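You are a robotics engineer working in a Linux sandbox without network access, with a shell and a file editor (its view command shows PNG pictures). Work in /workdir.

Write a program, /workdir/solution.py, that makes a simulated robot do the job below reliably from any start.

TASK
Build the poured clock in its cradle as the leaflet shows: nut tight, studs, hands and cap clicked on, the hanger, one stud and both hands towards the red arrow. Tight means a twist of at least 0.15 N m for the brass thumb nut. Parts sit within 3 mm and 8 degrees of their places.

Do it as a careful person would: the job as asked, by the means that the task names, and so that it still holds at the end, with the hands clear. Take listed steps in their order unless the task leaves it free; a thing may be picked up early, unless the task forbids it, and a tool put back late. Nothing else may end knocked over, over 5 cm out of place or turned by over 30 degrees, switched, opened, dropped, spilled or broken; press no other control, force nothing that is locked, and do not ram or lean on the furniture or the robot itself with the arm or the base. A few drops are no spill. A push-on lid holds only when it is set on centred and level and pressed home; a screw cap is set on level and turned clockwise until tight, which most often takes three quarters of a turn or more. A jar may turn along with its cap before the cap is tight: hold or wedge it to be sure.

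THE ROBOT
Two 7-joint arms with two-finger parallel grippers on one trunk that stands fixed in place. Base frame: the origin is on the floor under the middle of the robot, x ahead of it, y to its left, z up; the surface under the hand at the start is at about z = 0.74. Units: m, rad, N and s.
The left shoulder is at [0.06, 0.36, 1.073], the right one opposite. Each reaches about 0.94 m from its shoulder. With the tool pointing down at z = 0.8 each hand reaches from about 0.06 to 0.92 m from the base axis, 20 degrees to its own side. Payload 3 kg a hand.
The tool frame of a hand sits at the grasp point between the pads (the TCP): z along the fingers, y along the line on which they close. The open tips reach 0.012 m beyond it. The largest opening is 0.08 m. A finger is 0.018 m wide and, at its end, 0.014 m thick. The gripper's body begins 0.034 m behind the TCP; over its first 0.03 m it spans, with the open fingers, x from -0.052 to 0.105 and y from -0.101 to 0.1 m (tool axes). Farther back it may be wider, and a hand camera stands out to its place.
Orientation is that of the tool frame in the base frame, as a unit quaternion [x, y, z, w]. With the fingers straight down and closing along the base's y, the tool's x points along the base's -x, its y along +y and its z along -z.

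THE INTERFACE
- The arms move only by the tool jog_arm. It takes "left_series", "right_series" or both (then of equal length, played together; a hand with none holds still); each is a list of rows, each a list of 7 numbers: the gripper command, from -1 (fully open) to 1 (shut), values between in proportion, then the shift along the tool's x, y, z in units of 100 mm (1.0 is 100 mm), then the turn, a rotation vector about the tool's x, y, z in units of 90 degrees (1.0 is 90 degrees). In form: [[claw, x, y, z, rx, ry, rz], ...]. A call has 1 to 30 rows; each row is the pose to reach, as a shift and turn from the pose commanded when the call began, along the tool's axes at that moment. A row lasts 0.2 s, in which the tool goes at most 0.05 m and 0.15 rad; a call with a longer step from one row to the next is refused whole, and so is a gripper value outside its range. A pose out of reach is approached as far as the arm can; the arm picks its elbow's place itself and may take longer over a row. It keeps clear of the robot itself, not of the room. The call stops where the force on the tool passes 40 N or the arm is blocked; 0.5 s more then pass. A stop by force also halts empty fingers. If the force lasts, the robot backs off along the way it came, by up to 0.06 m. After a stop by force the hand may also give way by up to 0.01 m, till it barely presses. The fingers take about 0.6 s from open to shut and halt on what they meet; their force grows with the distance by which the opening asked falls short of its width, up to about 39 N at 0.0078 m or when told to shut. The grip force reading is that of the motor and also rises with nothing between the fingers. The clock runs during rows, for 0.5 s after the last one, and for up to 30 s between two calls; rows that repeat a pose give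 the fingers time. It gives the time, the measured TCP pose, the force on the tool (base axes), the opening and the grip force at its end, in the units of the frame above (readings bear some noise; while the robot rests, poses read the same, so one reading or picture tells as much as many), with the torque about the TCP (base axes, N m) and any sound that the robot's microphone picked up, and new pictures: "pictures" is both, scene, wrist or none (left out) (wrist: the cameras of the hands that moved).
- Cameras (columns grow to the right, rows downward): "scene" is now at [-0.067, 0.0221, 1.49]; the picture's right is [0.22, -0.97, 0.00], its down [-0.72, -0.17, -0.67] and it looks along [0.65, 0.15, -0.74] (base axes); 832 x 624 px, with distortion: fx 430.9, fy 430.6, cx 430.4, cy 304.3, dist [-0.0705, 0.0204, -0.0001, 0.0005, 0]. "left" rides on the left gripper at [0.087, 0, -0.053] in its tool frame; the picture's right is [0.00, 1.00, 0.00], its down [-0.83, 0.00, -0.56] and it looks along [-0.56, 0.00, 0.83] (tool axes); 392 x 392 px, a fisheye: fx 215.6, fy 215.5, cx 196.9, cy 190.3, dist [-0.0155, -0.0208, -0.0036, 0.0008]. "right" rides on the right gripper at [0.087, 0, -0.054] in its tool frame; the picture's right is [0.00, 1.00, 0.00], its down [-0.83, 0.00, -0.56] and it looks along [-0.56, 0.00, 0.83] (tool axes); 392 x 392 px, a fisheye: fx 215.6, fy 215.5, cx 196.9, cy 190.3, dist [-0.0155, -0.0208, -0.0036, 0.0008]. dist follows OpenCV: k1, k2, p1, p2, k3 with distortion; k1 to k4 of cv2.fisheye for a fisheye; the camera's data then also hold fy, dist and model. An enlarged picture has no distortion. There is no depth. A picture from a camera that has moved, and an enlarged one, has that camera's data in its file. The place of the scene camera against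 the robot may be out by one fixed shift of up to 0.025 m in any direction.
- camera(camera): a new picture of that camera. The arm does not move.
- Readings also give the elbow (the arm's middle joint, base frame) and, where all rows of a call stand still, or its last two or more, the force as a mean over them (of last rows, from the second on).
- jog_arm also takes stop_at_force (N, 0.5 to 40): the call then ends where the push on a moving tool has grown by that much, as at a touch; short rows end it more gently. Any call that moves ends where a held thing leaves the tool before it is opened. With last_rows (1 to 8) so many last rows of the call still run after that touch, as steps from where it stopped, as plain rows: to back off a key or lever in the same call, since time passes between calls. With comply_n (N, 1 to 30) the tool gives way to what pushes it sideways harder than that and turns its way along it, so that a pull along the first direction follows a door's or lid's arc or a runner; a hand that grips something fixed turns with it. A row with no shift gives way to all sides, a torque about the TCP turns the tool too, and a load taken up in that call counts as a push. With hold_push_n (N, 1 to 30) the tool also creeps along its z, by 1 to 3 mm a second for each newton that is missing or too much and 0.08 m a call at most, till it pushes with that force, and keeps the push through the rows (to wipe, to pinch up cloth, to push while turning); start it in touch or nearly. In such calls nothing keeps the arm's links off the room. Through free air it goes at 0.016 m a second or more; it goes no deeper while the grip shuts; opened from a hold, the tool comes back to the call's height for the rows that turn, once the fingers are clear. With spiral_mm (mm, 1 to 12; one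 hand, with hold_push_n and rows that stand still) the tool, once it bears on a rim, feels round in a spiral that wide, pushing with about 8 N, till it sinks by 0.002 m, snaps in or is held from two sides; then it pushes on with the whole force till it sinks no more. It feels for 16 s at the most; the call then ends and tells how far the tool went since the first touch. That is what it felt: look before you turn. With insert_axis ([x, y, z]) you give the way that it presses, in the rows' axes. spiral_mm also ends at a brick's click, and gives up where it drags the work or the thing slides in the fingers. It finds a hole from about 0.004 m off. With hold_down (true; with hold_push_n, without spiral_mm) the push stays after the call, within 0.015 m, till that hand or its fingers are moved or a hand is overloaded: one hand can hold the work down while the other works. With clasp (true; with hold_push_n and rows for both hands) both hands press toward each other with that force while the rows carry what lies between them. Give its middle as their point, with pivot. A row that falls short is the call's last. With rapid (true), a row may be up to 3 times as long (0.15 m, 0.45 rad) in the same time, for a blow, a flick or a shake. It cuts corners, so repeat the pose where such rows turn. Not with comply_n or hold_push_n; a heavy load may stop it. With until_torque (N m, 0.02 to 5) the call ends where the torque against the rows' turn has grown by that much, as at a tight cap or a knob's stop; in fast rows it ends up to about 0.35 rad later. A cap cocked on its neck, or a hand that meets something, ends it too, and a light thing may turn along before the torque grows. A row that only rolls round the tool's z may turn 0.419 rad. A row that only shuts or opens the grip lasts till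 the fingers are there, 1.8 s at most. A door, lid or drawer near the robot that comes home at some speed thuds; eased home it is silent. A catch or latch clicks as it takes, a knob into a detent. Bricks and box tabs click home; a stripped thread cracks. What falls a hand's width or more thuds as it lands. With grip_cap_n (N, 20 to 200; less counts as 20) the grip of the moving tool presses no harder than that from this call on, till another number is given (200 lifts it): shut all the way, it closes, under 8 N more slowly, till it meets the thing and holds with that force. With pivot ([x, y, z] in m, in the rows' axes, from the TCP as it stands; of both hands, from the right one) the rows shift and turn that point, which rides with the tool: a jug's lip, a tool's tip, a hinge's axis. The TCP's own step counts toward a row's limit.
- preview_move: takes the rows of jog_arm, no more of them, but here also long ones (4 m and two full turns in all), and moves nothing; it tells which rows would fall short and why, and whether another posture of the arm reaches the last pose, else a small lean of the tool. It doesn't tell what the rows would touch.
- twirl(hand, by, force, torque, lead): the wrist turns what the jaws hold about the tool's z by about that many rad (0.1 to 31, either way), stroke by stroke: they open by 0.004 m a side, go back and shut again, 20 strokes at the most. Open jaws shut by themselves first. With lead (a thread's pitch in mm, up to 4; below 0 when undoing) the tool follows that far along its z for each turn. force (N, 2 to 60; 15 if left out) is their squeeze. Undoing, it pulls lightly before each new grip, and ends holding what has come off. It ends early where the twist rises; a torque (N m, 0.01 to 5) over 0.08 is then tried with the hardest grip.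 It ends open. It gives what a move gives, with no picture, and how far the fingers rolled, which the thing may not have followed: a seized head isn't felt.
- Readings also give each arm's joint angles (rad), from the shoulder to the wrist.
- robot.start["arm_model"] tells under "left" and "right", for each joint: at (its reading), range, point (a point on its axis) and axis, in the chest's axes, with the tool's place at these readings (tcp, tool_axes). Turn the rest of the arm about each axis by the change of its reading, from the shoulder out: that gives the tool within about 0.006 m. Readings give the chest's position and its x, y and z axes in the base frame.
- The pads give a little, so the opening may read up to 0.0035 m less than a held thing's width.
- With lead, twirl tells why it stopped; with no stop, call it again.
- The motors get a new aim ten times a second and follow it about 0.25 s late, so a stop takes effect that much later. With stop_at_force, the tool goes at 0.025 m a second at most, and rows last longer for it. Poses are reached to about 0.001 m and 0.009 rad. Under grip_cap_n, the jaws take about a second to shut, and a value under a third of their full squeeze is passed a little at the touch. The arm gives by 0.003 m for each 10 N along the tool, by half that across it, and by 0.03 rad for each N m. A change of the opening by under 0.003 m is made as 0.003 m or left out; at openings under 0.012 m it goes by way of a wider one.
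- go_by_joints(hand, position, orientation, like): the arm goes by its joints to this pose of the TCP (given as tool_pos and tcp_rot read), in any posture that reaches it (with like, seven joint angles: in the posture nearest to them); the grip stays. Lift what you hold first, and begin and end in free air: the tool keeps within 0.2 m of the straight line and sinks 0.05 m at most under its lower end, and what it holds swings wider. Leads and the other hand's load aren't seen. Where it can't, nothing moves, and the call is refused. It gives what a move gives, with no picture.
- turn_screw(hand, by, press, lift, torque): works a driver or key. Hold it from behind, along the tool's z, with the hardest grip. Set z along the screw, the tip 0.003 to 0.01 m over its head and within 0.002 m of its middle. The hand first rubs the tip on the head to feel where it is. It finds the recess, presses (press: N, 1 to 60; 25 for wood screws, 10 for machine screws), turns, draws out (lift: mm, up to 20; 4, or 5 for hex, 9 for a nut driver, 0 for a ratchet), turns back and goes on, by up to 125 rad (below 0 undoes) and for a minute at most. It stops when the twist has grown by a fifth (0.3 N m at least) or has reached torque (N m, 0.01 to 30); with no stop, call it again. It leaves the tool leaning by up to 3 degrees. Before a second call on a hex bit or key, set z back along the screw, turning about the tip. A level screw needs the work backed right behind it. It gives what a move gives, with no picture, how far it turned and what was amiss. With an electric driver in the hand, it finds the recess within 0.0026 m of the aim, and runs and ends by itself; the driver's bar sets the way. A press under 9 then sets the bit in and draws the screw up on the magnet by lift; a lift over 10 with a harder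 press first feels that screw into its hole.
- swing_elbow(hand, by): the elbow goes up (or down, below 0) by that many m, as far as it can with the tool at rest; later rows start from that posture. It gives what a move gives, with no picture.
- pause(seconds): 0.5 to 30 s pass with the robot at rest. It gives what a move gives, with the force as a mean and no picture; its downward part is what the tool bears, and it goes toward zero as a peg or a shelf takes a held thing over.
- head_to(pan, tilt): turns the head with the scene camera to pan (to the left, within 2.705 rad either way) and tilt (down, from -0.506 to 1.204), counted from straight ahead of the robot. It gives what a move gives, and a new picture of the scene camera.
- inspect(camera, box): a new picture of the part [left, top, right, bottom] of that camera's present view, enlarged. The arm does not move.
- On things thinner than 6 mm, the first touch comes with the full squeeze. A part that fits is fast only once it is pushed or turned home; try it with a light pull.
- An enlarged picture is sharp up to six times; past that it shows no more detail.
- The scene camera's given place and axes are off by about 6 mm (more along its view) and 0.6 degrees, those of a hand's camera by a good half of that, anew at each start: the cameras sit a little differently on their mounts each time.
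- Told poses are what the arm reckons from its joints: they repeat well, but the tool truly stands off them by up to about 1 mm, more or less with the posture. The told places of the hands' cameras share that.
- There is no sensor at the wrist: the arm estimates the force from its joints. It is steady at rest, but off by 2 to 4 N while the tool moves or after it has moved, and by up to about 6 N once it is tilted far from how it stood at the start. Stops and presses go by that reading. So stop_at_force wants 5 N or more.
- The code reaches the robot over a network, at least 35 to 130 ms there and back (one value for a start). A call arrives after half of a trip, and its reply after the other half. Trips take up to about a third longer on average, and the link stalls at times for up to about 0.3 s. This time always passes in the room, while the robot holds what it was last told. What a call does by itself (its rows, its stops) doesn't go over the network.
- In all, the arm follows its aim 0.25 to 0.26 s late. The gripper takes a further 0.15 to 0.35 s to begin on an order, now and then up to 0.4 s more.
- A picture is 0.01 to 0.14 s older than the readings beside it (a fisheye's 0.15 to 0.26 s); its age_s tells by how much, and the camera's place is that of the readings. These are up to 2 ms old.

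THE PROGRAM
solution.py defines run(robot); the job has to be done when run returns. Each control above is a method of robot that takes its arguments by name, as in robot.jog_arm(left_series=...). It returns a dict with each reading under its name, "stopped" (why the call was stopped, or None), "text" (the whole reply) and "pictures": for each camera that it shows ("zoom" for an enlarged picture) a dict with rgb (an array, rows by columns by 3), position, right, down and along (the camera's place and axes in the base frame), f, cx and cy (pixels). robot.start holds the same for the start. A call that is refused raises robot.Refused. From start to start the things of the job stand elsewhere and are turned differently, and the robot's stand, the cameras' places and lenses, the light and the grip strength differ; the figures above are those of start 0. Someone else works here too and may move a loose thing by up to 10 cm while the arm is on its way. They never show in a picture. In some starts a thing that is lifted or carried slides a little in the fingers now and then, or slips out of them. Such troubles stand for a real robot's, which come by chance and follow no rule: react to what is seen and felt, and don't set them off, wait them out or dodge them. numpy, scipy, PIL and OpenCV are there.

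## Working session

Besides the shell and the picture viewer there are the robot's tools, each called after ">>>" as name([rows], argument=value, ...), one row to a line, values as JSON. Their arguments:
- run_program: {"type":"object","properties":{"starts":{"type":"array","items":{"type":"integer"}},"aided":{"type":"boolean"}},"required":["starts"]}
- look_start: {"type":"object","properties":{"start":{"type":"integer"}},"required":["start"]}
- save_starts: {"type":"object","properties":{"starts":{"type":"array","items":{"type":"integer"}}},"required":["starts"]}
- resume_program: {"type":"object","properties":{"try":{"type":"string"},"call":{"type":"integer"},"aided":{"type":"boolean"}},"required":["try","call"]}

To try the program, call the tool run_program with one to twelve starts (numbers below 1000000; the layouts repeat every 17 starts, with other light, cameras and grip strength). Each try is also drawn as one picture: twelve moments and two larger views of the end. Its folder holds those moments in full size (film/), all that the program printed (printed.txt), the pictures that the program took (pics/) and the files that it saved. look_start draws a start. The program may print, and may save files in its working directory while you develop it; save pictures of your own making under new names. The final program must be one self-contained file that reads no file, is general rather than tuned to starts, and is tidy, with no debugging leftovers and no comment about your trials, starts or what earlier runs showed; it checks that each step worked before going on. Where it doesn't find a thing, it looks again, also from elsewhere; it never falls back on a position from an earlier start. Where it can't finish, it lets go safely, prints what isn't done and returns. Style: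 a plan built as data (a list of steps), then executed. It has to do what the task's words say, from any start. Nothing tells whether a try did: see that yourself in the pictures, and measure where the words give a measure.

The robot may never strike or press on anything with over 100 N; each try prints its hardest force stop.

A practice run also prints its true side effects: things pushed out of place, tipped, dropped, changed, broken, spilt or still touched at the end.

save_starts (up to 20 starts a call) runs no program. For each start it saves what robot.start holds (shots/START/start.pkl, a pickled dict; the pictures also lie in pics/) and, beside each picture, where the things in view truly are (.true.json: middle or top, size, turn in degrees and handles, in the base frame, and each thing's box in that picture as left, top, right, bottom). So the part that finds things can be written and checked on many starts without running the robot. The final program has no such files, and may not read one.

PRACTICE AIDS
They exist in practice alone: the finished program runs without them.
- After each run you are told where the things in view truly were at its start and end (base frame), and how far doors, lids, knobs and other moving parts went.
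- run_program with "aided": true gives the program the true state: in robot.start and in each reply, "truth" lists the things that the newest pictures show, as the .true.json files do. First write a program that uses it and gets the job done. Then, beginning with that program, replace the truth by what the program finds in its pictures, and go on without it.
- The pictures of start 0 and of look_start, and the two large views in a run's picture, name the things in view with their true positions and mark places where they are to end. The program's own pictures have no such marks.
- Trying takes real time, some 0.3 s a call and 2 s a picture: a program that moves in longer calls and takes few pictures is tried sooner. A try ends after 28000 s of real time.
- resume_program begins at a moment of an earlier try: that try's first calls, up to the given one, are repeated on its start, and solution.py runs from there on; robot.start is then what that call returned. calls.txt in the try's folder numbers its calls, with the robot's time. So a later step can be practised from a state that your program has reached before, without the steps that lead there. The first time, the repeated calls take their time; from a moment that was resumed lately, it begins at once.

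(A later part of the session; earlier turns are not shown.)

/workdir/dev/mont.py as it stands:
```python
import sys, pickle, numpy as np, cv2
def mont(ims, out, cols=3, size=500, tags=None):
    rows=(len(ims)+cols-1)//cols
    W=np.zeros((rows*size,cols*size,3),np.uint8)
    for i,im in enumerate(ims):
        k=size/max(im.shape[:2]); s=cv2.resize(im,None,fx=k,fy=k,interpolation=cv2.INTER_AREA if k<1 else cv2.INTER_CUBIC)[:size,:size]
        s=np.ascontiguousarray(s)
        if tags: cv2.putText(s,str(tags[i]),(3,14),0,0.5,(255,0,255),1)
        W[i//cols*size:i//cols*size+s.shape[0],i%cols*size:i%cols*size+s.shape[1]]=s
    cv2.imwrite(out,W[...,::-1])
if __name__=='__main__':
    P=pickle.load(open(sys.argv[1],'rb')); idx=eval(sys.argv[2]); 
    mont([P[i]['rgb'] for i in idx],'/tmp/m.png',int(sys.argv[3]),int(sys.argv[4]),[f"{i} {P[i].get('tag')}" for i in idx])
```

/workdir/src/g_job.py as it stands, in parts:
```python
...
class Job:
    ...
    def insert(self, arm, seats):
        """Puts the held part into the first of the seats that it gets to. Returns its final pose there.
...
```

```bash
cd /workdir; sed -n 400,770p src/g_job.py
```

```text
        for miss, too_high in [*product(misses[:9], [seat.miss / 6]), *product(misses, [seat.miss / 2])]:
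            aimed = Pose(tool.at + turn(z=bearing(tool.rot[:, 1]) - 90 * DEG) @ miss.at, miss.rot @ tool.rot)
            arm.move(aimed + (seat.lead + 2 * MM) * UP, step=4 * MM)
            if arm.lower(aimed + -1.5 * MM * UP, slow=seat.lead + 3.5 * MM) - 1.5 * MM < too_high:
                return mark
            arm.rise(4 * MM)
            self.check_load(arm)
        raise Trouble(f"the {seat.kind} does not go into its place")

    def seat_part(self, *seats):
        """Sees to it that a part rests in a seat, the farthest one if it can. Returns the arm and the final pose."""
        seats = sorted(seats, key=lambda seat: -self.target(seat).at[0])
        arm, found = next((arm for arm in self.arms if arm.load), None), None
        if arm or self.begun:
            self.survey_bench()
        if self.begun and not arm:
            target = self.target(self.begun)
            with suppress(Trouble):
                found = self.look_into(self.begun)
            if self.rig.snapped or found and self.is_seated(self.begun, found.pose, target) and not self.jammed:
                place = found.pose.at if found else target.at
                return self.nearest_arm(place), Pose([*place[:2], target.at[2]], target.rot)
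            if found:
                self.map_bench(without=(self.begun.kind, found.pose))
        arm = arm or self.take(seats, found)
        return arm, self.insert(arm, seats)

    def look_into(self, seat, arm=None):
        """Measures the part that is in a seat or close to it."""
        with suppress(Trouble):
            if seat.kind == "nut":
                return self.locate_nut(arm)
        return self.measure(seat.kind, self.target(seat) + seat.proud * UP, 7, arm)

    def is_seated(self, seat, pose, target):
        offset = target.inverse @ pose
        return (norm(offset.at[:2]) < 4.5 * MM and -2.5 * MM < offset.at[2] < seat.proud + 2 * MM
                and offset.tilt < 10 * DEG and (not seat.part.sides or abs(offset.yaw) < 5 * DEG))

    def glance(self, arm, seat, target):
        """Checks that a part is in its seat, from where the hand is if that will do, and returns its pose."""
        part = seat.part
        shape = [(None, solid) for _, solid in seat.landmark if solid[:, 2].max() > part.height + 2 * MM]
        turns = (3, 3, 5) if part.sides else (0.5, 0.5, 0.1)
        seen = self.spot(arm, part.shape + shape, guess(target + seat.proud / 2 * UP, (1.5, 1.5, 1), turns))
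        if not seen or not self.is_seated(seat, seen.pose, target):
            station = arm.aim
            seen = self.look_into(seat, arm)
            if not self.is_seated(seat, seen.pose, target):
                raise Trouble(f"the {seat.kind} is not in its place")
            arm.travel(station, self.terrain)
        return seen.pose

    # ------------------------------------------------------------ the movement

    def fit_movement(self, seat):
        arm, _ = self.seat_part(seat)
        if arm.load:
            self.let_go(arm)
        found = self.measure(seat.kind, self.target(seat), 3, arm)
        if not self.is_seated(seat, found.pose, self.target(seat)) or found.pose.tilt > 2.5 * DEG:
            raise Trouble("the movement is not down in the nest with its hanger to the arrow")
        self.clock = flat([*found.pose.at[:2], self.clock.at[2]], self.clock.yaw)

    # ------------------------------------------------------------ the face

    def is_passable(self, arm, path):
        tools = [tool for tool, _ in path[::3]]
        return min(self.terrain.clearance(tool(BODY), 5) for tool in tools) > -2 * MM and all(map(arm.reaches, tools[::3]))

    def lift_face(self, arm, face):
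        """Levers the face off its stand and pinches its rim."""
        for heading in np.sign(arm.shoulder[1]) * RIM_HEADINGS:
            under, lever, pinched = lever_path(arm, face.at, heading)
            if self.is_passable(arm, under + lever + pinched):
                break
        else:
            raise Trouble("there is no way to lift the face")
        self.stand = flat(face.at, heading)
        self.park(keep=arm)
        arm.travel(under[0][0], Terrain(self.terrain.heights, [face(points_of(PARTS["face"].shape))]), WIDEST)
        seen = observe(self.head.look(face(drum(110, 0))), PARTS["face"].shape, guess(face, (3, 3, 0.1), 0.1))
        if seen.support < 0.4 or norm(seen.pose.at - face.at) > 4 * MM:
            raise Trouble("the face has moved")
        arm.follow(*zip(*under), stop_at_force=8)
        arm.follow(*zip(*lever), touching=True)
        arm.grip(0, touching=True)
        arm.follow(*zip(*pinched), touching=True)
        arm.load, arm.hold = "face", pinch(arm)
        arm.move(arm.aim + 0.05 * UP, step=0.01)
        self.check_load(arm)

    def release_over(self, arm, support):
        """Where to loosen the pinch over a support: the place of the face's middle, with the tool's orientation."""
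        for (slope, height, askew), heading in product(LAYINGS, np.sign(arm.shoulder[1]) * RIM_HEADINGS):
            release = Pose(support.at + height * MM * UP, rim_grasp(arm, support.at, heading, slope * DEG, 0).rot)
            tool = release @ Pose(-pinch(arm)(PARTS["face"].middle))
            if (abs(wrap(heading - support.yaw, 90 * DEG)) < askew * DEG
                    and self.is_passable(arm, laying_path(arm, tool, support.at[2]))):
                return release
        raise Trouble("there is no way to lay the face down")

    def hold_face(self, arm, release):
        """Brings the face to this release pose, as the head camera sees it."""
        part = PARTS["face"]
        arm.travel(release @ Pose(-arm.hold(part.middle)), self.terrain)
        for _ in range(2):
            self.check_load(arm)
            held, doubt = arm.pose @ arm.hold, np.kron(np.eye(2), arm.pose.rot)
            first = Estimate(held, doubt @ guess(None, (4, 0.3, 4), (2, 0.5, 2)).cov @ doubt.T, 0)
            seen = observe(self.head.look(held(drum(110, 0))), part.shape, first)
            if seen.support < 0.4:
                raise Trouble("the face has shifted in the fingers")
            arm.hold = arm.pose.inverse @ seen.pose
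            arm.move(release @ Pose(-arm.hold(part.middle)), step=0.01)

    def check_cradle(self, arm):
        view = self.head.look(self.clock(points_of(BASE)))
        view.blank([arm.pose(solid) for solid in arm.carried() + [BODY]])
        seen = observe(view, BASE, guess(self.clock, (3, 3, 0.1), (0.1, 0.1, 1)))
        if seen.support < 0.3 or norm(seen.pose.at - self.clock.at) > 5 * MM:
            raise Trouble("the cradle has moved")

    def lay_face(self, arm, release, support):
        """Lowers the face to the release pose, feeling for the shaft, and lets it down from there."""
        for miss in near_misses()[:15]:
            goal = release @ Pose(-arm.hold(PARTS["face"].middle)) + 2 * miss.at
            arm.move(goal + 17 * MM * UP, step=0.01)
            if arm.lower(goal, slow=17 * MM) < 3 * MM:
                break
            arm.rise(5 * MM)
        else:
            raise Trouble("the face does not go over the shaft")
        arm.load = None
        arm.follow(*zip(*laying_path(arm, goal, support.at[2])), touching=True)
        arm.move(arm.aim + (0.08 * UP - 0.02 * level(bearing(goal.rot[:, 2]))), step=0.02)

    def fit_face(self, seat):
        if not self.begun:
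            face = self.find("face").pose
            arm, self.stand = self.nearest_arm(face.at), flat(face.at)
            self.map_bench(without=("face", face))
            release = self.release_over(arm, self.target(seat))
            self.lift_face(arm, self.stand)
            self.hold_face(arm, release + 0.02 * UP)
            self.check_cradle(arm)
            self.lay_face(arm, release, self.target(seat))
            self.begun = seat
        self.map_bench()
        found = self.measure("face", self.target(seat), 3)
        if not self.is_seated(seat, found.pose, self.target(seat)) or found.pose.tilt > 2 * DEG:
            raise Trouble("the face does not lie flat round the shaft")

    def read_skew(self, arm):
        face = self.clock + POST_TOP * UP
        views = self.examine(face(points_of(PARTS["face"].shape)), 8, arm)
        found = likeliest(views, PARTS["face"].shape, [guess(face, 2, 0.1)])
        if found.support < 0.6:
            raise Trouble("the face is not where it was")
        self.clock = flat(found.pose.at - POST_TOP * UP, self.clock.yaw)
        self.skew = wrap(hole_bearing(views, found.pose) - self.clock.yaw, 90 * DEG)
        return found.pose

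    def align_face(self, arm):
        """Turns the loose face with both fingertips until a stud hole is towards the arrow."""
        for tolerance in np.linspace(0.8, 2.3, 6) * DEG:
            face = self.read_skew(arm)
            if abs(self.skew + CREEP) < tolerance:
                return
            swing = -1.05 * (self.skew + CREEP)
            touch = Pose(face.at + (6 * MM + TIP) * UP, attitude(bearing(face.at - arm.shoulder) - swing / 2))
            arm.travel(touch + 0.025 * UP, self.terrain, 0.07)
            arm.lower(touch + -3 * MM * UP, slow=7 * MM)
            start = arm.pose + -1.5 * MM * UP
            arm.follow([start] + arm.line(start, Pose(start.at, turn(z=swing) @ start.rot), 8 * MM), touching=True)
            arm.rise(0.03)
        raise Trouble("the face does not turn")

    # ------------------------------------------------------------ the nut

    def locate_nut(self, arm=None):
        """Measures the nut on the shaft, by its top: its side mirrors the face."""
        shape = NUT_TOP + shaft_above(66)
        first = guess(self.clock + 2 * MM * UP, (2, 2, 2), 0.05)
        found = likeliest(self.examine(first.pose(points_of(shape)), 12, arm), shape, [first])
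        if found.support < 0.5:
            raise Trouble("the nut is not on the shaft")
        return found._replace(pose=found.pose + FACE_TOP * UP)

    def screw(self, arm, torques, way=1):
        """Gives the nut a turn, clockwise or back, for each of the torques. Tells whether it came tight twice."""
        if arm.load:
            middle = arm.pose(arm.hold.at)
        else:
            middle = self.locate_nut(arm).pose.at
            tool = Pose(middle + (TIP + 0.025) * UP, attitude(bearing(middle - arm.shoulder)))
            arm.travel(tool, self.terrain, PARTS["nut"].width + GAP)
        stops = 0
        for torque in torques:
            if not arm.load:
                place = Pose([*middle[:2], self.clock.at[2] + FACE_TOP + TIP + 2 * MM], attitude(arm.aim.yaw + np.pi))
                if arm.lower(place) > 2 * MM:
                    raise Trouble("something is in the way at the nut")
            grip = {"force": 60, "torque": torque} if torque else {"force": 20 if way > 0 else 60}
            reply = self.rig.call("twirl", hand=arm.side, by=way * 6.3, lead=way * 0.75, **grip)
            arm.take_measured()
            arm.load, arm.opening = None, arm.reading("grip_width")
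            stops = stops + 1 if reply["stopped"] and (not stops or reply["fingers rolled"] < 1) else 0
            if stops == 2:
                break
        self.let_go(arm)
        return stops == 2

    def fit_nut(self, seat):
        """Runs the nut most of the way down, sets the face straight, and tightens the nut."""
        arm, _ = self.seat_part(seat)
        if arm.load:
            self.screw(arm, [None] * 4)
        else:
            self.screw(arm, [None], way=-1)
        self.align_face(arm)
        if not self.screw(arm, [0.25] * 7 + [0.2] * 3):
            raise Trouble("the nut does not come tight")
        if self.locate_nut(arm).pose.at[2] > self.target(seat).at[2] + 2 * MM:
            raise Trouble("the nut is not down on the face")
        self.read_skew(arm)
        if abs(self.skew) > (2.7 + 0.5 * self.attempt) * DEG:
            raise Trouble("the face has turned away from the arrow")

    # ------------------------------------------------------------ studs, hands and cap

    def pressing_poses(self, seat, target):
        """Tool poses that put a fingertip on a part, and the opening for them.

        The clock would tip under a push on a stud alone, so the other finger bears on the face beyond the shaft.
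        """
        top = target.at + (seat.proud + seat.part.height) * UP
        if seat.kind != "stud":
            opening, across = (0.0 if seat.kind == "cap" else 0.01), 0.0
            frames = spun(Pose(top))
        else:
            opening, across = WIDEST, 47 * MM
            frames = [flat(top, target.yaw) @ Pose(rot=turn(y=-3 * DEG) @ turn(z=side * 90 * DEG)) for side in (1, -1)]
        poses = []
        for frame, lean in product(frames, (0, 10, -10, 20, -20)):
            rot = frame.rot @ attitude(0, lean * DEG)
            contact = [8 * MM * np.sign(lean), across * np.sign(rot[:, 1] @ target.rot[:, 0]), TIP]
            poses.append(Pose(top - rot @ contact, rot))
        return poses, opening

    def press(self, arm, touch, stride):
        """Pushes straight down, harder with each stride, until the part snaps or the arm's limit is reached."""
        rest_force = arm.force
        if arm.lower(touch + -3 * MM * UP, slow=7 * MM) > 6 * MM:
            raise Trouble("the part stands too high")
        push = arm.aim
        while not self.rig.snapped and push.at[2] > touch.at[2] - 0.045:
            push += np.r_[0.12 * MM * (arm.force - rest_force)[:2], -stride]
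            if arm.move(push, touching=True)["stopped"]:
                break
        arm.rise(0.03)

    def click_on(self, *seats):
        arm, target = self.seat_part(*seats)
        if arm.load:
            self.let_go(arm)
        poses, opening = self.pressing_poses(self.begun, target)
        arm, touch = best_pose(self.arms, self.terrain, poses, finger_points(opening, opening) - [0, 0, 0.01])
        if not touch:
            raise Trouble(f"no finger gets onto the {self.begun.kind}")
        self.park(keep=arm)
        strides = [2.5 * MM, 6 * MM, 10 * MM]
        while True:
            arm.travel(touch + 0.03 * UP, self.terrain, max(opening, 0.03))
            seen = self.glance(arm, self.begun, target)
            if self.rig.snapped:
                return
            if not strides:
                self.jammed = True
                raise Trouble(f"the {self.begun.kind} does not click")
            arm.grip(opening)
            self.press(arm, touch + (seen.at - target.at) * [1, 1, 0], strides.pop(0))

    # ------------------------------------------------------------ getting out of trouble

    def set_aside(self, arm):
        """Puts down what a hand holds, in the pose that is easiest."""
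        if arm.load == "face":
            release = self.release_over(arm, self.stand)
            with suppress(Trouble):
                self.hold_face(arm, release + 0.02 * UP)
            self.lay_face(arm, release, self.stand)
            return
        upright, lying = self.stopovers(PARTS[arm.load])
        tools = [goal @ arm.hold.inverse for goal in upright + lying]
        tool = min(tools, key=lambda tool: posture_cost(arm, tool))
        arm.travel(tool + 0.05 * UP, self.terrain)
        arm.lower(tool + -MM * UP, slow=0.05)
        self.let_go(arm)

    def recover(self, for_good=False):
        """Takes the hands out of the way. A held part gets a second chance and is then put down."""
        for arm in self.arms:
            if arm.load and arm.reading("grip_width") > MM:
                arm.rise(0.03)
                self.setbacks += 1
                if for_good or self.setbacks > 1 or arm.load == "face" or not arm.grips(arm.load):
                    self.set_aside(arm)
            elif arm.load or not arm.is_parked:
                self.let_go(arm)
        self.park()

    def carry_out(self, step):
        """Tells whether a step could be done, in several attempts if need be."""
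        self.begun, self.jammed, self.rig.snapped = None, False, False
        for self.attempt in range(ATTEMPTS):
            try:
                if self.attempt:
                    self.recover()
                step.action(self, *(seat for seat in step.seats if seat not in self.fitted))
            except Trouble as trouble:
                print(f"{step.text}: {trouble}")
            else:
                self.fitted += [self.begun] if self.begun else []
                return True
        return False


def shaft_above(height):
    return [(cue, drum(radius, max(low, height), high)) for cue, radius, low, high
            in (("brass", 3.95, 52, 60.7), (None, 2.6, 61, 67.5), ("brass", 1.4, 67.5, 76.8)) if high > height]


NUT_TOP = [("brass", drum(11.1, 61))]
YELLOW_ON = placed(PARTS["yellow hand"].shape, Pose(63.2 * MM * UP))
WHITE_ON = placed(PARTS["white hand"].shape, Pose(69 * MM * UP))
STUD_HOLES = [Seat("stud", 52, 1.3, 4.2, 4.2, [("hole", drum(2.5, 52))], HOLE_CIRCLE, hour) for hour in (12, 3, 6, 9)]

PLAN = [
    Step("look over the bench", Job.get_ready, []),
    Step("movement into the nest, hanger to the arrow", Job.fit_movement, [Seat("movement", 30, 0, 9, 6, POSTS)]),
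    Step("face over the shaft", Job.fit_face, [Seat("face", 46, 0, 34, 0, [])]),
    Step("nut tight, a stud hole to the arrow", Job.fit_nut, [Seat("nut", 52, 5.2, 20, 4, shaft_above(52))]),
    *(Step(f"{nth} stud clicked in", Job.click_on, STUD_HOLES) for nth in ("first", "second", "third", "fourth")),
    Step("yellow hand clicked on, to the arrow", Job.click_on,
         [Seat("yellow hand", 63.2, 1.5, 12.5, 4, NUT_TOP + shaft_above(61))]),
    Step("white hand clicked on, to the arrow", Job.click_on,
         [Seat("white hand", 69, 1.5, 6.5, 6, NUT_TOP + YELLOW_ON + shaft_above(67.2))]),
    Step("cap clicked on", Job.click_on, [Seat("cap", 73, 1.5, 3.5, 2.6, WHITE_ON + shaft_above(73))]),
]


def run(robot):
    job = Job(robot)
    for index, step in enumerate(PLAN):
        if not job.carry_out(step):
            print("Not done: " + "; ".join(step.text for step in PLAN[index:]))
            break
    else:
        print("The clock is built.")
    with suppress(Trouble):
        job.recover(for_good=True)
```

```bash
cd /workdir; cat dev/mk dev/lg dev/ob; cat dev/hook.py; cat dev/lib.py; ls runs/047_start111 runs/047_start111/obs | head -150 | tr '\n' ' '
```

```text
#!/bin/bash
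# mk [final] | mk LAST ATTEMPTS [RUN FIRST]
cd /workdir
if [ "$1" = final ]; then cat src/[a-z]_*.py > solution.py; exit; fi
{ cat src/[a-z]_*.py dev/hook.py; echo "LAST=${1:-99}; ATTEMPTS=${2:-ATTEMPTS}; RESUME='$3'; FIRST=${4:-0}; SAVE=${SAVE:-1}"; [ -n "$EXTRA" ] && cat $EXTRA; } > solution.py
python3 -m py_compile solution.py && rm -rf __pycache__
[ -n "$3" ] && grep "=== step $4 " runs/$3/log.txt
exit 0
#!/bin/bash
# lg RUN [FIRSTSTEP [LASTSTEP]] : compact log
d=$(ls -d /workdir/runs/*$1* | tail -1)
sed -n "/=== step ${2:-[0-9]*} /,/=== step $((${3:-98}+1)) /p" $d/log.txt | grep -v "travel<\|rise<\|grip<\|let_go<${X:+\|$X}" | sed 's/stopped in row [0-9]* ([a-z]* hand): the force on the tool changed.*/TOUCH/; s/  */ /g; s/\[ /[/g; s/-0\b/0/g; s/\. /,/g; s/\.\]/]/g; s/identify<measure/ident/; s/check_load/load/; s/ tilt / t/; s/ yaw / y/' | cut -c1-${W:-150}
#!/usr/bin/env python3
import sys,glob,cv2,os
sys.path.insert(0,'/workdir/dev')
from mont import mont
run=sorted(glob.glob('/workdir/runs/*'+sys.argv[1]))[-1]; idx=list(eval(sys.argv[2])); idx=[i for i in idx if os.path.exists(f'{run}/obs/{i:03d}.jpg')]
mont([cv2.imread(f'{run}/obs/{i:03d}.jpg')[...,::-1] for i in idx],'/tmp/m.png',int(sys.argv[3]) if len(sys.argv)>3 else 4,int(sys.argv[4]) if len(sys.argv)>4 else 400)


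# ---- dev only
import pickle, builtins, time, traceback, os, io, sys, copy
np.set_printoptions(precision=4, suppress=True, linewidth=250)
_log=open('log.txt','w'); os.makedirs('obs',exist_ok=True)
D=dict(calls=0,obs=0,quiet=0,truth={},t0=time.time(),views=[])
def log(*a): builtins.print(*a,file=_log,flush=True)
def print(*a): builtins.print(*a); log('>>>',*a)
def ps(p): return f"{(p.at*1000).round(1)} yaw {p.yaw/DEG:.1f} tilt {p.tilt/DEG:.1f}"
def ts(p): return f"{(p.at*1000).round(1)} hd {wrap(bearing(p.rot[:,1])-np.pi/2)/DEG:.0f} ln {np.arcsin(p.rot[2,0])/DEG:.0f} rl {np.arcsin(p.rot[2,1])/DEG:.0f}"
def who():
    f=sys._getframe(2); out=[]
    while f:
        n=f.f_code.co_name
        if n not in ('follow','call','zoom','wrapped','run','carry_out','<module>','<lambda>','<listcomp>','<genexpr>','move') and f.f_code.co_filename==who.__code__.co_filename: out.append(n)
        f=f.f_back
    return '<'.join(out[:2])
def patch(obj,name):
    def deco(fn):
        old=obj[name] if isinstance(obj,dict) else getattr(obj,name)
        def wrapped(*a,**k): return fn(old,*a,**k)
        if isinstance(obj,dict): obj[name]=wrapped
        else: setattr(obj,name,wrapped)
    return deco
@patch(Rig,'call')
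def _(old,self,control,**k):
    D['calls']+=1; r=old(self,control,**k); D['last']=r
    for t in r.get('truth') or []: D['truth'].setdefault(D['calls'],[]).append(t)
    if control not in('inspect','camera'):
        side=k.get('hand') or ('left' if 'left_series' in k else 'right'); arm=self.arms[side=='right']
        extra=(r['stopped'] or '')[:60]+' '+str(r.get('heard') or '')+(f" rolled {r.get('fingers rolled')} M{r[side+'_moment']}" if control=='twirl' else '')
        log(f"{D['calls']} {r['time']:.0f}s {who().replace('_<','')} {side[0]} {ts(arm.pose)} F{arm.force.round(0)} w{arm.reading('grip_width')*1000:.1f} {extra}"+(f" J{np.round(arm.reading('joint angles'),1)} e{arm.reading('elbow')[2]:.2f}" if 'travel' in who() or control=='go_by_joints' else ''))
        for l in r['text'].split('\n'):
            if 'out of reach' in l or 'left the' in l or 'slid' in l or 'slip' in l: log('   !!',l)
    return r
def overlay(view,shape,pose,tag):
    im=cv2.resize(np.nan_to_num(view.rgb,nan=90).clip(0,255).astype(np.uint8),None,fx=1.5,fy=1.5,interpolation=cv2.INTER_CUBIC)
    for p in view.project(view.outline(shape,pose,6).points):
        if abs(p).max()<3000: cv2.circle(im,tuple(((p+0.5)*1.5-0.5).round().astype(int).tolist()),1,(0,255,0),-1)
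    cv2.putText(im,tag,(3,20),0,0.7,(255,0,255),2); cv2.imwrite(f"obs/{D['obs']:03d}.jpg",im[...,::-1]); D['obs']+=1
def near_truth(pose):
    if not D['truth']: return ''
    T=D['truth'][max(D['truth'])]
    if max(D['truth'])<D['calls']: return ''
    T=sorted((t for t in T if 'board' not in t['name'] and 'leaf' not in t['name']),key=lambda t:norm(np.array(t['centre'])-pose.at))[:2]
    return ' || '+' '.join(f"{t['name'].split()[-2 if 'hand' in t['name'] else -1]}{(np.array(t['centre'])*1000).round().astype(int).tolist()}y{wrap((t['yaw']+90)*DEG)/DEG:.0f}t{t['tilt']}" for t in T)
def record(views,shape,first,e):
    if SAVE: pickle.dump(([dict(rgb=np.nan_to_num(v.rgb,nan=0).round().clip(0,255).astype(np.uint8),cam=(v.camera.at,v.camera.rot),f=v.focal,m=v.middle) for v in views],shape,[(g.pose.at,g.pose.rot,g.cov) for g in first]),open(f"obs/{D['obs']:03d}.pkl",'wb'))
@patch(globals(),'observe')
def _(old,view,shape,est,**k):
    e=old(view,shape,est,**k)
    if not D['quiet']:
        log(f"   obs{D['obs']} {who().replace('_<','')} s{e.support:.2f} {ps(e.pose)} d{((e.pose.at-est.pose.at)*1000).round(1)}{near_truth(e.pose) if e.pose.at[2]>.5 else ''}"); record([view],shape,[est],e); overlay(view,shape,e.pose,f"{D['obs']} {e.support:.2f}")
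    return e
@patch(globals(),'likeliest')
def _(old,views,shape,guesses):
    D['quiet']+=1
    try: e=old(views,shape,guesses)
    finally: D['quiet']-=1
    log(f"   obs{D['obs']} {who().replace('_<','')} s{e.support:.2f} {ps(e.pose)} d{((e.pose.at-guesses[0].pose.at)*1000).round(1)}{near_truth(e.pose)}"); record(views,shape,guesses,e)
    for v in views: overlay(v,shape,e.pose,f"{D['obs']} {e.support:.2f}")
    return e
@patch(View,'is_dazzled')
def _(old,*a):
    r=old(*a)
    if r: log('   dazzled')
    return r
@patch(globals(),'plan_route')
def _(old,arms,terrain,part,start,goals,leans):
    t=time.time(); r=old(arms,terrain,part,start,goals,leans)
    log(f"   route {time.time()-t:.1f}s",'none' if not r else f"{r.arm.side} cost {r.cost:.2f} mid {(r.hold(part.middle)*1000).round(1)} pick {ts(r.pick)} place {ts(r.place)}"); return r
@patch(Head,'refresh')
def _(old,self):
    old(self); S=self.survey
    log('   survey',' '.join(f"{k[:3]}:{','.join(str((p.at[:2]*1000).round().astype(int).tolist()) for p in v)}" for k,v in S.things.items() if v).replace(', ',' '))
    im=np.nan_to_num(np.fmax.reduce([v.sample(BENCH) for v in self.views])).clip(0,255).astype(np.uint8)
    for k,v in S.things.items():
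        for p in v: cv2.circle(im,tuple(int(c) for c in cells(p.at))[::-1],int(PARTS[k].width*500)+5,(0,255,0) if k=='stud' else (255,0,255),1)
    cv2.imwrite(f"obs/survey{D['calls']:04d}.jpg",im[::-1,::-1,::-1])
@patch(Job,'read_skew')
def _(old,self,*a):
    r=old(self,*a); log(f"   skew {self.skew/DEG:.1f} (clock yaw {self.clock.yaw/DEG:.1f})"); return r
SEATS=[None]+[st.seats[0] for st in PLAN[1:4]]+STUD_HOLES+[st.seats[0] for st in PLAN[8:]]
def dump(o,f):
    def enc(o):
        if isinstance(o,Seat): return ('@seat',SEATS.index(o))
        if isinstance(o,Pose): return ('@pose',o.at,o.rot)
        if isinstance(o,list): return [enc(x) for x in o]
        return o
    j=o; pickle.dump(dict(start=D['start'],calls=D['calls'],job={k:enc(v) for k,v in vars(j).items() if k not in('rig','arms','head','terrain')},heights=cv2.imencode('.png',((j.terrain.heights-TABLE)*10000).astype(np.uint16))[1],
        arms=[{k:enc(v) for k,v in vars(a).items() if k in('aim','doubt','samples','lens','opening','load','hold')} for a in j.arms],
        head=j.head and {k:enc(v) for k,v in vars(j.head).items() if k in('lessons','optics','told','camera')}),open(f,'wb'))
def restore(robot,f):
    s=pickle.load(open(f,'rb'))
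    def dec(o):
        if isinstance(o,tuple) and o and isinstance(o[0],str): return SEATS[o[1]] if o[0]=='@seat' else Pose(o[1],o[2])
        return [dec(x) for x in o] if isinstance(o,list) else o
    class Fake: start=s['start']
    j=Job(Fake); j.rig.robot=robot; D['start']=s['start']; D['calls']=s['calls']
    j.rig.readings=robot.start if 'left_tool_pos' in robot.start else j.rig.call('pause',seconds=0.5)
    vars(j).update({k:dec(v) for k,v in s['job'].items()}); j.terrain=Terrain(cv2.imdecode(s['heights'],-1)/10000+TABLE)
    for a,v in zip(j.arms,s['arms']): vars(a).update({k:dec(x) for k,x in v.items()})
    if s['head']: j.head=Head.__new__(Head); vars(j.head).update({k:dec(v) for k,v in s['head'].items()},rig=j.rig)
    return j
_Job=Job
@patch(Job,'carry_out')
def _(old,self,step):
    i=[s is step for s in PLAN].index(True)
    if i<FIRST or i>LAST: return True
    dump(self,f'state{i}.pkl'); log(f"=== step {i} at call {D['calls']} real {time.time()-D['t0']:.0f}s: {step.text}"); return old(self,step)
_run=run
def run(robot):
    global Job
    D['robot']=robot; D['start']=dict(robot.start)
    if RESUME: j=restore(robot,f'/workdir/runs/{RESUME}/state{FIRST}.pkl'); Job=lambda r:j
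    try: _run(robot)
    except Exception: print(traceback.format_exc()[-1500:])
    log(f"=== end at call {D['calls']} real {time.time()-D['t0']:.0f}s")
import sys,glob,pickle,os
sys.path.insert(0,'/workdir/dev')
exec(''.join(open(f).read() for f in sorted(glob.glob('/workdir/src/[a-z]_*.py'))))
np.set_printoptions(precision=2, suppress=True, linewidth=200)
from mont import mont
def rundir(s): return sorted(glob.glob('/workdir/runs/*'+s))[-1]
def load(run,i):
    vs,shape,gs=pickle.load(open(f'{rundir(run)}/obs/{i:03d}.pkl','rb')); views=[]
    for d in vs:
        v=View.__new__(View); v.camera=Pose(*d['cam']); v.focal=d['f']; v.middle=d['m']; v.maps={}
        v.rgb=d['rgb'].astype(np.float32); v.rgb[(d['rgb']==0).all(2)]=np.nan; views.append(v)
    return views,shape,[Estimate(Pose(a,r),c,0) for a,r,c in gs]
def ps(p): return f"{(p.at*1000).round(1)} yaw {p.yaw/DEG:.1f} tilt {p.tilt/DEG:.1f}"
def draw(view,shape,pose,tag='',margin=8,size=600,spacing=5):
    px=view.project(pose(points_of(shape))); m=margin*MM/view.pixel_size(pose.at)
    c=(px.min(0)+px.max(0))/2; h=np.ptp(px,axis=0).max()/2+m; k=size/(2*h)
    M=np.array([[k,0,size/2-k*c[0]],[0,k,size/2-k*c[1]]])
    im=cv2.warpAffine(np.nan_to_num(view.rgb,nan=90).clip(0,255).astype(np.uint8),M,(size,size),flags=cv2.INTER_CUBIC)
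    for p in view.project(view.outline(shape,pose,spacing).points):
        q=M@[*p,1]
        if abs(q).max()<3000: cv2.circle(im,tuple(q.round().astype(int).tolist()),1,(0,255,0),-1)
    cv2.putText(im,tag,(3,20),0,0.7,(255,0,255),2); return im
def tune(make,p0,cases,step=0.3,rounds=3):
    """cases: list of (views,guess). coordinate search on mean squared edge offsets"""
    def score(p):
        sh=make(*p); t=0
        for views,g in cases:
            e=g
            for v in views: e=observe(v,sh,e)
            for v in views:
                o=v.outline(sh,e.pose,2); off,cl,vis=v.edges(o,5); t+=(cl/(1+(off/1.0)**2)).sum()/(vis.sum()+5)
        return t/sum(len(c[0]) for c in cases)
    p=list(p0); best=score(p)
    for r in range(rounds):
        for i in range(len(p)):
            for sg in (1,-1):
                while True:
                    q=list(p); q[i]+=sg*step; s=score(q)
                    if s<=best: break
                    p,best=q,s
        step/=2
    return np.round(p,2),best
runs/047_start111: calls.txt film film.png log.txt obs pics printed.txt solution.py state0.pkl state1.pkl state2.pkl state3.pkl state4.pkl state5.pkl state6.pkl state7.pkl state8.pkl  runs/047_start111/obs: 000.jpg 000.pkl 001.jpg 001.pkl 002.jpg 002.pkl 003.jpg 004.jpg 004.pkl 005.jpg 006.jpg 006.pkl 007.jpg 007.pkl 008.jpg 008.pkl 009.jpg 009.pkl 010.jpg 010.pkl 011.jpg 011.pkl 012.jpg 012.pkl 013.jpg 014.jpg 014.pkl 015.jpg 016.jpg 016.pkl 017.jpg 017.pkl 018.jpg 018.pkl 019.jpg 019.pkl 020.jpg 020.pkl 021.jpg 022.jpg 022.pkl 023.jpg 024.jpg 024.pkl 025.jpg 025.pkl 026.jpg 026.pkl 027.jpg 027.pkl 028.jpg 028.pkl 029.jpg 029.pkl 030.jpg 030.pkl 031.jpg 032.jpg 032.pkl 033.jpg 034.jpg 034.pkl 035.jpg 036.jpg 036.pkl 037.jpg 038.jpg 038.pkl 039.jpg 040.jpg 040.pkl 041.jpg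 042.jpg 042.pkl 043.jpg 043.pkl 044.jpg 044.pkl 045.jpg 045.pkl 046.jpg 046.pkl 047.jpg 047.pkl 048.jpg 048.pkl 049.jpg 049.pkl 050.jpg 050.pkl 051.jpg 052.jpg 052.pkl 053.jpg 053.pkl 054.jpg 054.pkl 055.jpg 055.pkl 056.jpg 056.pkl 057.jpg 057.pkl 058.jpg 058.pkl 059.jpg 059.pkl 060.jpg 060.pkl 061.jpg 062.jpg 062.pkl 063.jpg 063.pkl 064.jpg 064.pkl 065.jpg 065.pkl 066.jpg 066.pkl 067.jpg 067.pkl 068.jpg 068.pkl 069.jpg 069.pkl 070.jpg 071.jpg 071.pkl 072.jpg 
```

```bash
cd /workdir; W=170 dev/lg 047_start111 8 8 | head -90
```

```text
=== step 8 at call 336 real 879s: yellow hand clicked on, to the arrow
 survey fac:[720 -58] stu:[704 -58] yel:[611 -296] whi:[609 -357] cap:[622 -34],[746 -338]
 obs79 ident s0.93 [609,-296.5 757.2] y-3.1 t0.2 d[-1.8 0.5 0.2] || yellow[627, -297, 759]y-3t0 white[633, -357, 759]y-3t0
 route 0.2s right cost 1.97 mid [0,0,9.6] pick [609,-296.5 768.8] hd -3 ln 0 rl 0 place [712.6 -57.5 816.1] hd 167 ln 0 rl 0
 obs81 spot<sight s0.90 [609.1 -296.4 756.8] y-3.1 t0.7 d[0,0.1 0.4] || yellow[627, -297, 759]y-3t0 white[633, -357, 759]y-3t0
 obs82 spot<sight s0.89 [609,-296.4 757.2] y-3.1 t0.6 d[0,0,0.4] || yellow[627, -297, 759]y-3t0 white[633, -357, 759]y-3t0
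351 810s lower<pick r [608.5 -296.6 777.1] hd -3 ln 0 rl 0 F[-1,-2,3] w26.1 
352 811s lower<pick r [609.2 -296.6 768.7] hd -3 ln 0 rl 0 F[-1,0,2] w26.1 
 !! stopped in row 5 (right hand): the held thing left the tool; the commanded pose is now the measured one
>>> yellow hand clicked on, to the arrow: the yellow hand has slipped out of the fingers
 survey fac:[720 -58] stu:[703 -59] yel:[621 -264] whi:[609 -357] cap:[622 -34],[745 -338]
 obs83 ident s0.91 [625.6 -269.9 749,] y25.2 t0.7 d[4.9 -5.4 -8,] || yellow[642, -261, 751]y25t0 white[633, -357, 759]y-3t0
 route 0.2s right cost 3.61 mid [0,0,11.7] pick [625.6 -270,762.8] hd 25 ln 0 rl 1 place [712.6 -57.5 818.2] hd 167 ln 0 rl 0
 obs85 spot<sight s0.89 [626.4 -269.6 748.9] y25.4 t0.7 d[0.8 0.3 0.1] || yellow[642, -261, 751]y25t0 white[633, -357, 759]y-3t0
 obs86 spot<sight s0.90 [626.1 -269.5 748.6] y25.4 t0.5 d[0.3 0.1 0.3] || yellow[642, -261, 751]y25t0 white[633, -357, 759]y-3t0
372 848s lower<pick r [625.7 -269.4 770.3] hd 25 ln 0 rl 1 F[-1,-1,1] w26.1 
373 849s lower<pick r [626.3 -269.5 769.3] hd 25 ln 0 rl 1 F[-1,-1,2] w26.1 TOUCH
>>> yellow hand clicked on, to the arrow: something is in the way at the yellow hand
 survey fac:[720 -59] stu:[704 -60] yel:[620 -266] whi:[609 -358] cap:[622 -34],[745 -339]
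 obs87 ident s0.90 [626.7 -270,748.6] y25.8 t0.3 d[7,-3.6 -8.4] || yellow[642, -261, 751]y25t0 white[633, -357, 759]y-3t0
 route 0.2s right cost 3.08 mid [0,0,11] pick [626.6 -270,762,] hd 26 ln 0 rl 0 place [712.6 -57.5 817.5] hd 167 ln 0 rl 0
 obs89 spot<sight s0.89 [625.8 -269.7 748.4] y25.3 t0.8 d[0.9 0.3 0.3] || yellow[642, -261, 751]y25t0 white[633, -357, 759]y-3t0
 obs90 spot<sight s0.90 [625.8 -269.9 749,] y25.4 t0.7 d[0,0.2 0.7] || yellow[642, -261, 751]y25t0 white[633, -357, 759]y-3t0
391 883s lower<pick r [625.8 -269.8 770.3] hd 26 ln 0 rl 0 F[-1,-1,0] w25.7 
392 885s lower<pick r [626,-269.7 768.9] hd 26 ln 0 rl 0 F[0,-1,0] w25.7 TOUCH
>>> yellow hand clicked on, to the arrow: something is in the way at the yellow hand
 survey fac:[720 -59] stu:[704 -59] yel:[621 -266] whi:[609 -358] cap:[622 -34],[746 -339]
 obs91 ident s0.90 [626.3 -269.9 749.1] y25.5 t0.1 d[5.5 -3.5 -7.9] || yellow[642, -262, 751]y25t0 white[633, -358, 759]y-3t0
 route 0.2s right cost 3.06 mid [0,0,11] pick [626.2 -269.9 762,] hd 25 ln 0 rl 0 place [712.6 -57.5 817.5] hd 167 ln 0 rl 0
 obs93 spot<sight s0.88 [626.7 -269.8 748.9] y25.5 t0.5 d[0.5 0.1 0.2] || yellow[642, -262, 751]y25t0 white[633, -358, 759]y-3t0
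 obs94 spot<sight s0.90 [626.6 -269.9 748.6] y25.6 t0.3 d[0.1 0.1 0.3] || yellow[642, -262, 751]y25t0 white[633, -358, 759]y-3t0
409 916s lower<pick r [626.7 -270,769.9] hd 26 ln 0 rl 0 F[-1,-1,1] w25.7 
410 917s lower<pick r [626.5 -269.9 768.9] hd 26 ln 0 rl 0 F[0,0,0] w25.7 TOUCH
>>> yellow hand clicked on, to the arrow: something is in the way at the yellow hand
 survey fac:[720 -59] stu:[703 -59] yel:[621 -266] whi:[609 -358] cap:[622 -34],[745 -339]
 obs95 ident s0.91 [626.1 -270.3 749.5] y25.3 t0.3 d[5.4 -3.9 -7.5] || yellow[642, -262, 751]y26t0 white[633, -358, 759]y-3t0
 route 0.2s right cost 3.08 mid [0,0,11] pick [626.1 -270.4 762,] hd 25 ln 0 rl 0 place [712.6 -57.5 817.5] hd 167 ln 0 rl 0
 obs97 spot<sight s0.89 [626.1 -270.2 748.8] y25.4 t1.0 d[0,0.1 0.7] || yellow[642, -262, 751]y26t0 white[633, -358, 759]y-3t0
 obs98 spot<sight s0.90 [626.1 -270.4 749.1] y25.4 t0.9 d[0,0.2 0.4] || yellow[642, -262, 751]y26t0 white[633, -358, 759]y-3t0
427 948s lower<pick r [626.3 -270.5 770.2] hd 25 ln 0 rl 0 F[0,-1,2] w25.7 
428 950s lower<pick r [626.2 -270.6 768.9] hd 25 ln 0 rl 0 F[0,-1,0] w25.7 TOUCH
>>> yellow hand clicked on, to the arrow: something is in the way at the yellow hand
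 survey fac:[720 -59] stu:[704 -59] yel:[621 -266] whi:[610 -359] cap:[622 -34],[746 -340]
 obs99 ident s0.91 [626.9 -270.2 749.3] y25.8 t0.2 d[6.2 -3.8 -7.7] || yellow[643, -262, 751]y26t0 white[634, -358, 759]y-3t0
 route 0.2s right cost 3.07 mid [0,0,11] pick [626.9 -270.1 762,] hd 26 ln 0 rl 0 place [712.6 -57.5 817.5] hd 167 ln 0 rl 0
 obs101 spot<sight s0.89 [627.1 -270.4 748.8] y25.8 t0.6 d[0.2 0.2 0.5] || yellow[643, -262, 751]y26t0 white[634, -358, 759]y-3t0
 obs102 spot<sight s0.91 [626.8 -270.2 748.7] y25.7 t0.5 d[0.3 0.2 0.1] || yellow[643, -262, 751]y26t0 white[634, -358, 759]y-3t0
445 979s lower<pick r [627.3 -270.8 769.8] hd 26 ln 0 rl 0 F[1,-1,1] w25.7 
446 980s lower<pick r [627.2 -270.8 768.8] hd 26 ln 0 rl 0 F[0,1,0] w25.7 TOUCH
>>> yellow hand clicked on, to the arrow: something is in the way at the yellow hand
450 991s park<park r [340.3 -501.1 1010.3] hd -15 ln 0 rl 0 F[0,-1,-2] w35.6 J[0.3 0.7 0.2 2.9 0.2 1,0.1] e1.37
 survey fac:[720 -59] stu:[704 -59] yel:[621 -266] whi:[610 -359] cap:[622 -34],[746 -340]
 obs103 ident s0.90 [626.3 -270.4 749.4] y25.6 t0.2 d[5.6 -4,-7.6] || yellow[643, -262, 751]y26t0 white[634, -358, 759]y-3t0
 route 0.2s right cost 3.07 mid [0,0,11] pick [626.3 -270.4 762,] hd 26 ln 0 rl 0 place [712.6 -57.5 817.5] hd 167 ln 0 rl 0
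 obs105 spot<sight s0.89 [626.4 -270.5 748.6] y25.3 t0.8 d[0.1 0,0.8] || yellow[643, -262, 751]y26t0 white[634, -358, 759]y-3t0
 obs106 spot<sight s0.88 [626.5 -270.7 749.1] y25.4 t0.7 d[0,0.2 0.5] || yellow[643, -262, 751]y26t0 white[634, -358, 759]y-3t0
464 1013s lower<pick r [626.1 -270.8 769.8] hd 26 ln 0 rl 0 F[0,1,1] w26.4 
465 1014s lower<pick r [626,-270.4 769,] hd 26 ln 0 rl 0 F[0,0,1] w26.4 TOUCH
>>> yellow hand clicked on, to the arrow: something is in the way at the yellow hand
>>> Not done: yellow hand clicked on, to the arrow; white hand clicked on, to the arrow; cap clicked on
=== end at call 468 real 1116s
```

```bash
cd /workdir; ls runs/047_start111/obs | grep survey | tr '\n' ' '; python3 - <<'E'
import sys; sys.path.insert(0,'dev')
import cv2,glob,numpy as np
from mont import mont
r='runs/047_start111/obs/'
s=sorted(glob.glob(r+'survey*'))
ims=[cv2.imread(r+f'{i:03d}.jpg')[...,::-1] for i in (79,83,84,85,86)]
sv=cv2.imread([x for x in s if int(x[-8:-4])>355][0])[...,::-1]
# map: row = 1050-x , col = 700-y
crop=sv[1050-760:1050-520,700+180:700+420]
mont(ims+[cv2.resize(crop,None,fx=3,fy=3,interpolation=cv2.INTER_CUBIC)],'/tmp/m.png',3,520)
E
```

```text
survey0008.jpg survey0017.jpg survey0019.jpg survey0060.jpg survey0097.jpg survey0172.jpg survey0215.jpg survey0260.jpg survey0302.jpg survey0340.jpg survey0360.jpg survey0378.jpg survey0397.jpg survey0415.jpg survey0433.jpg survey0452.jpg 
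```

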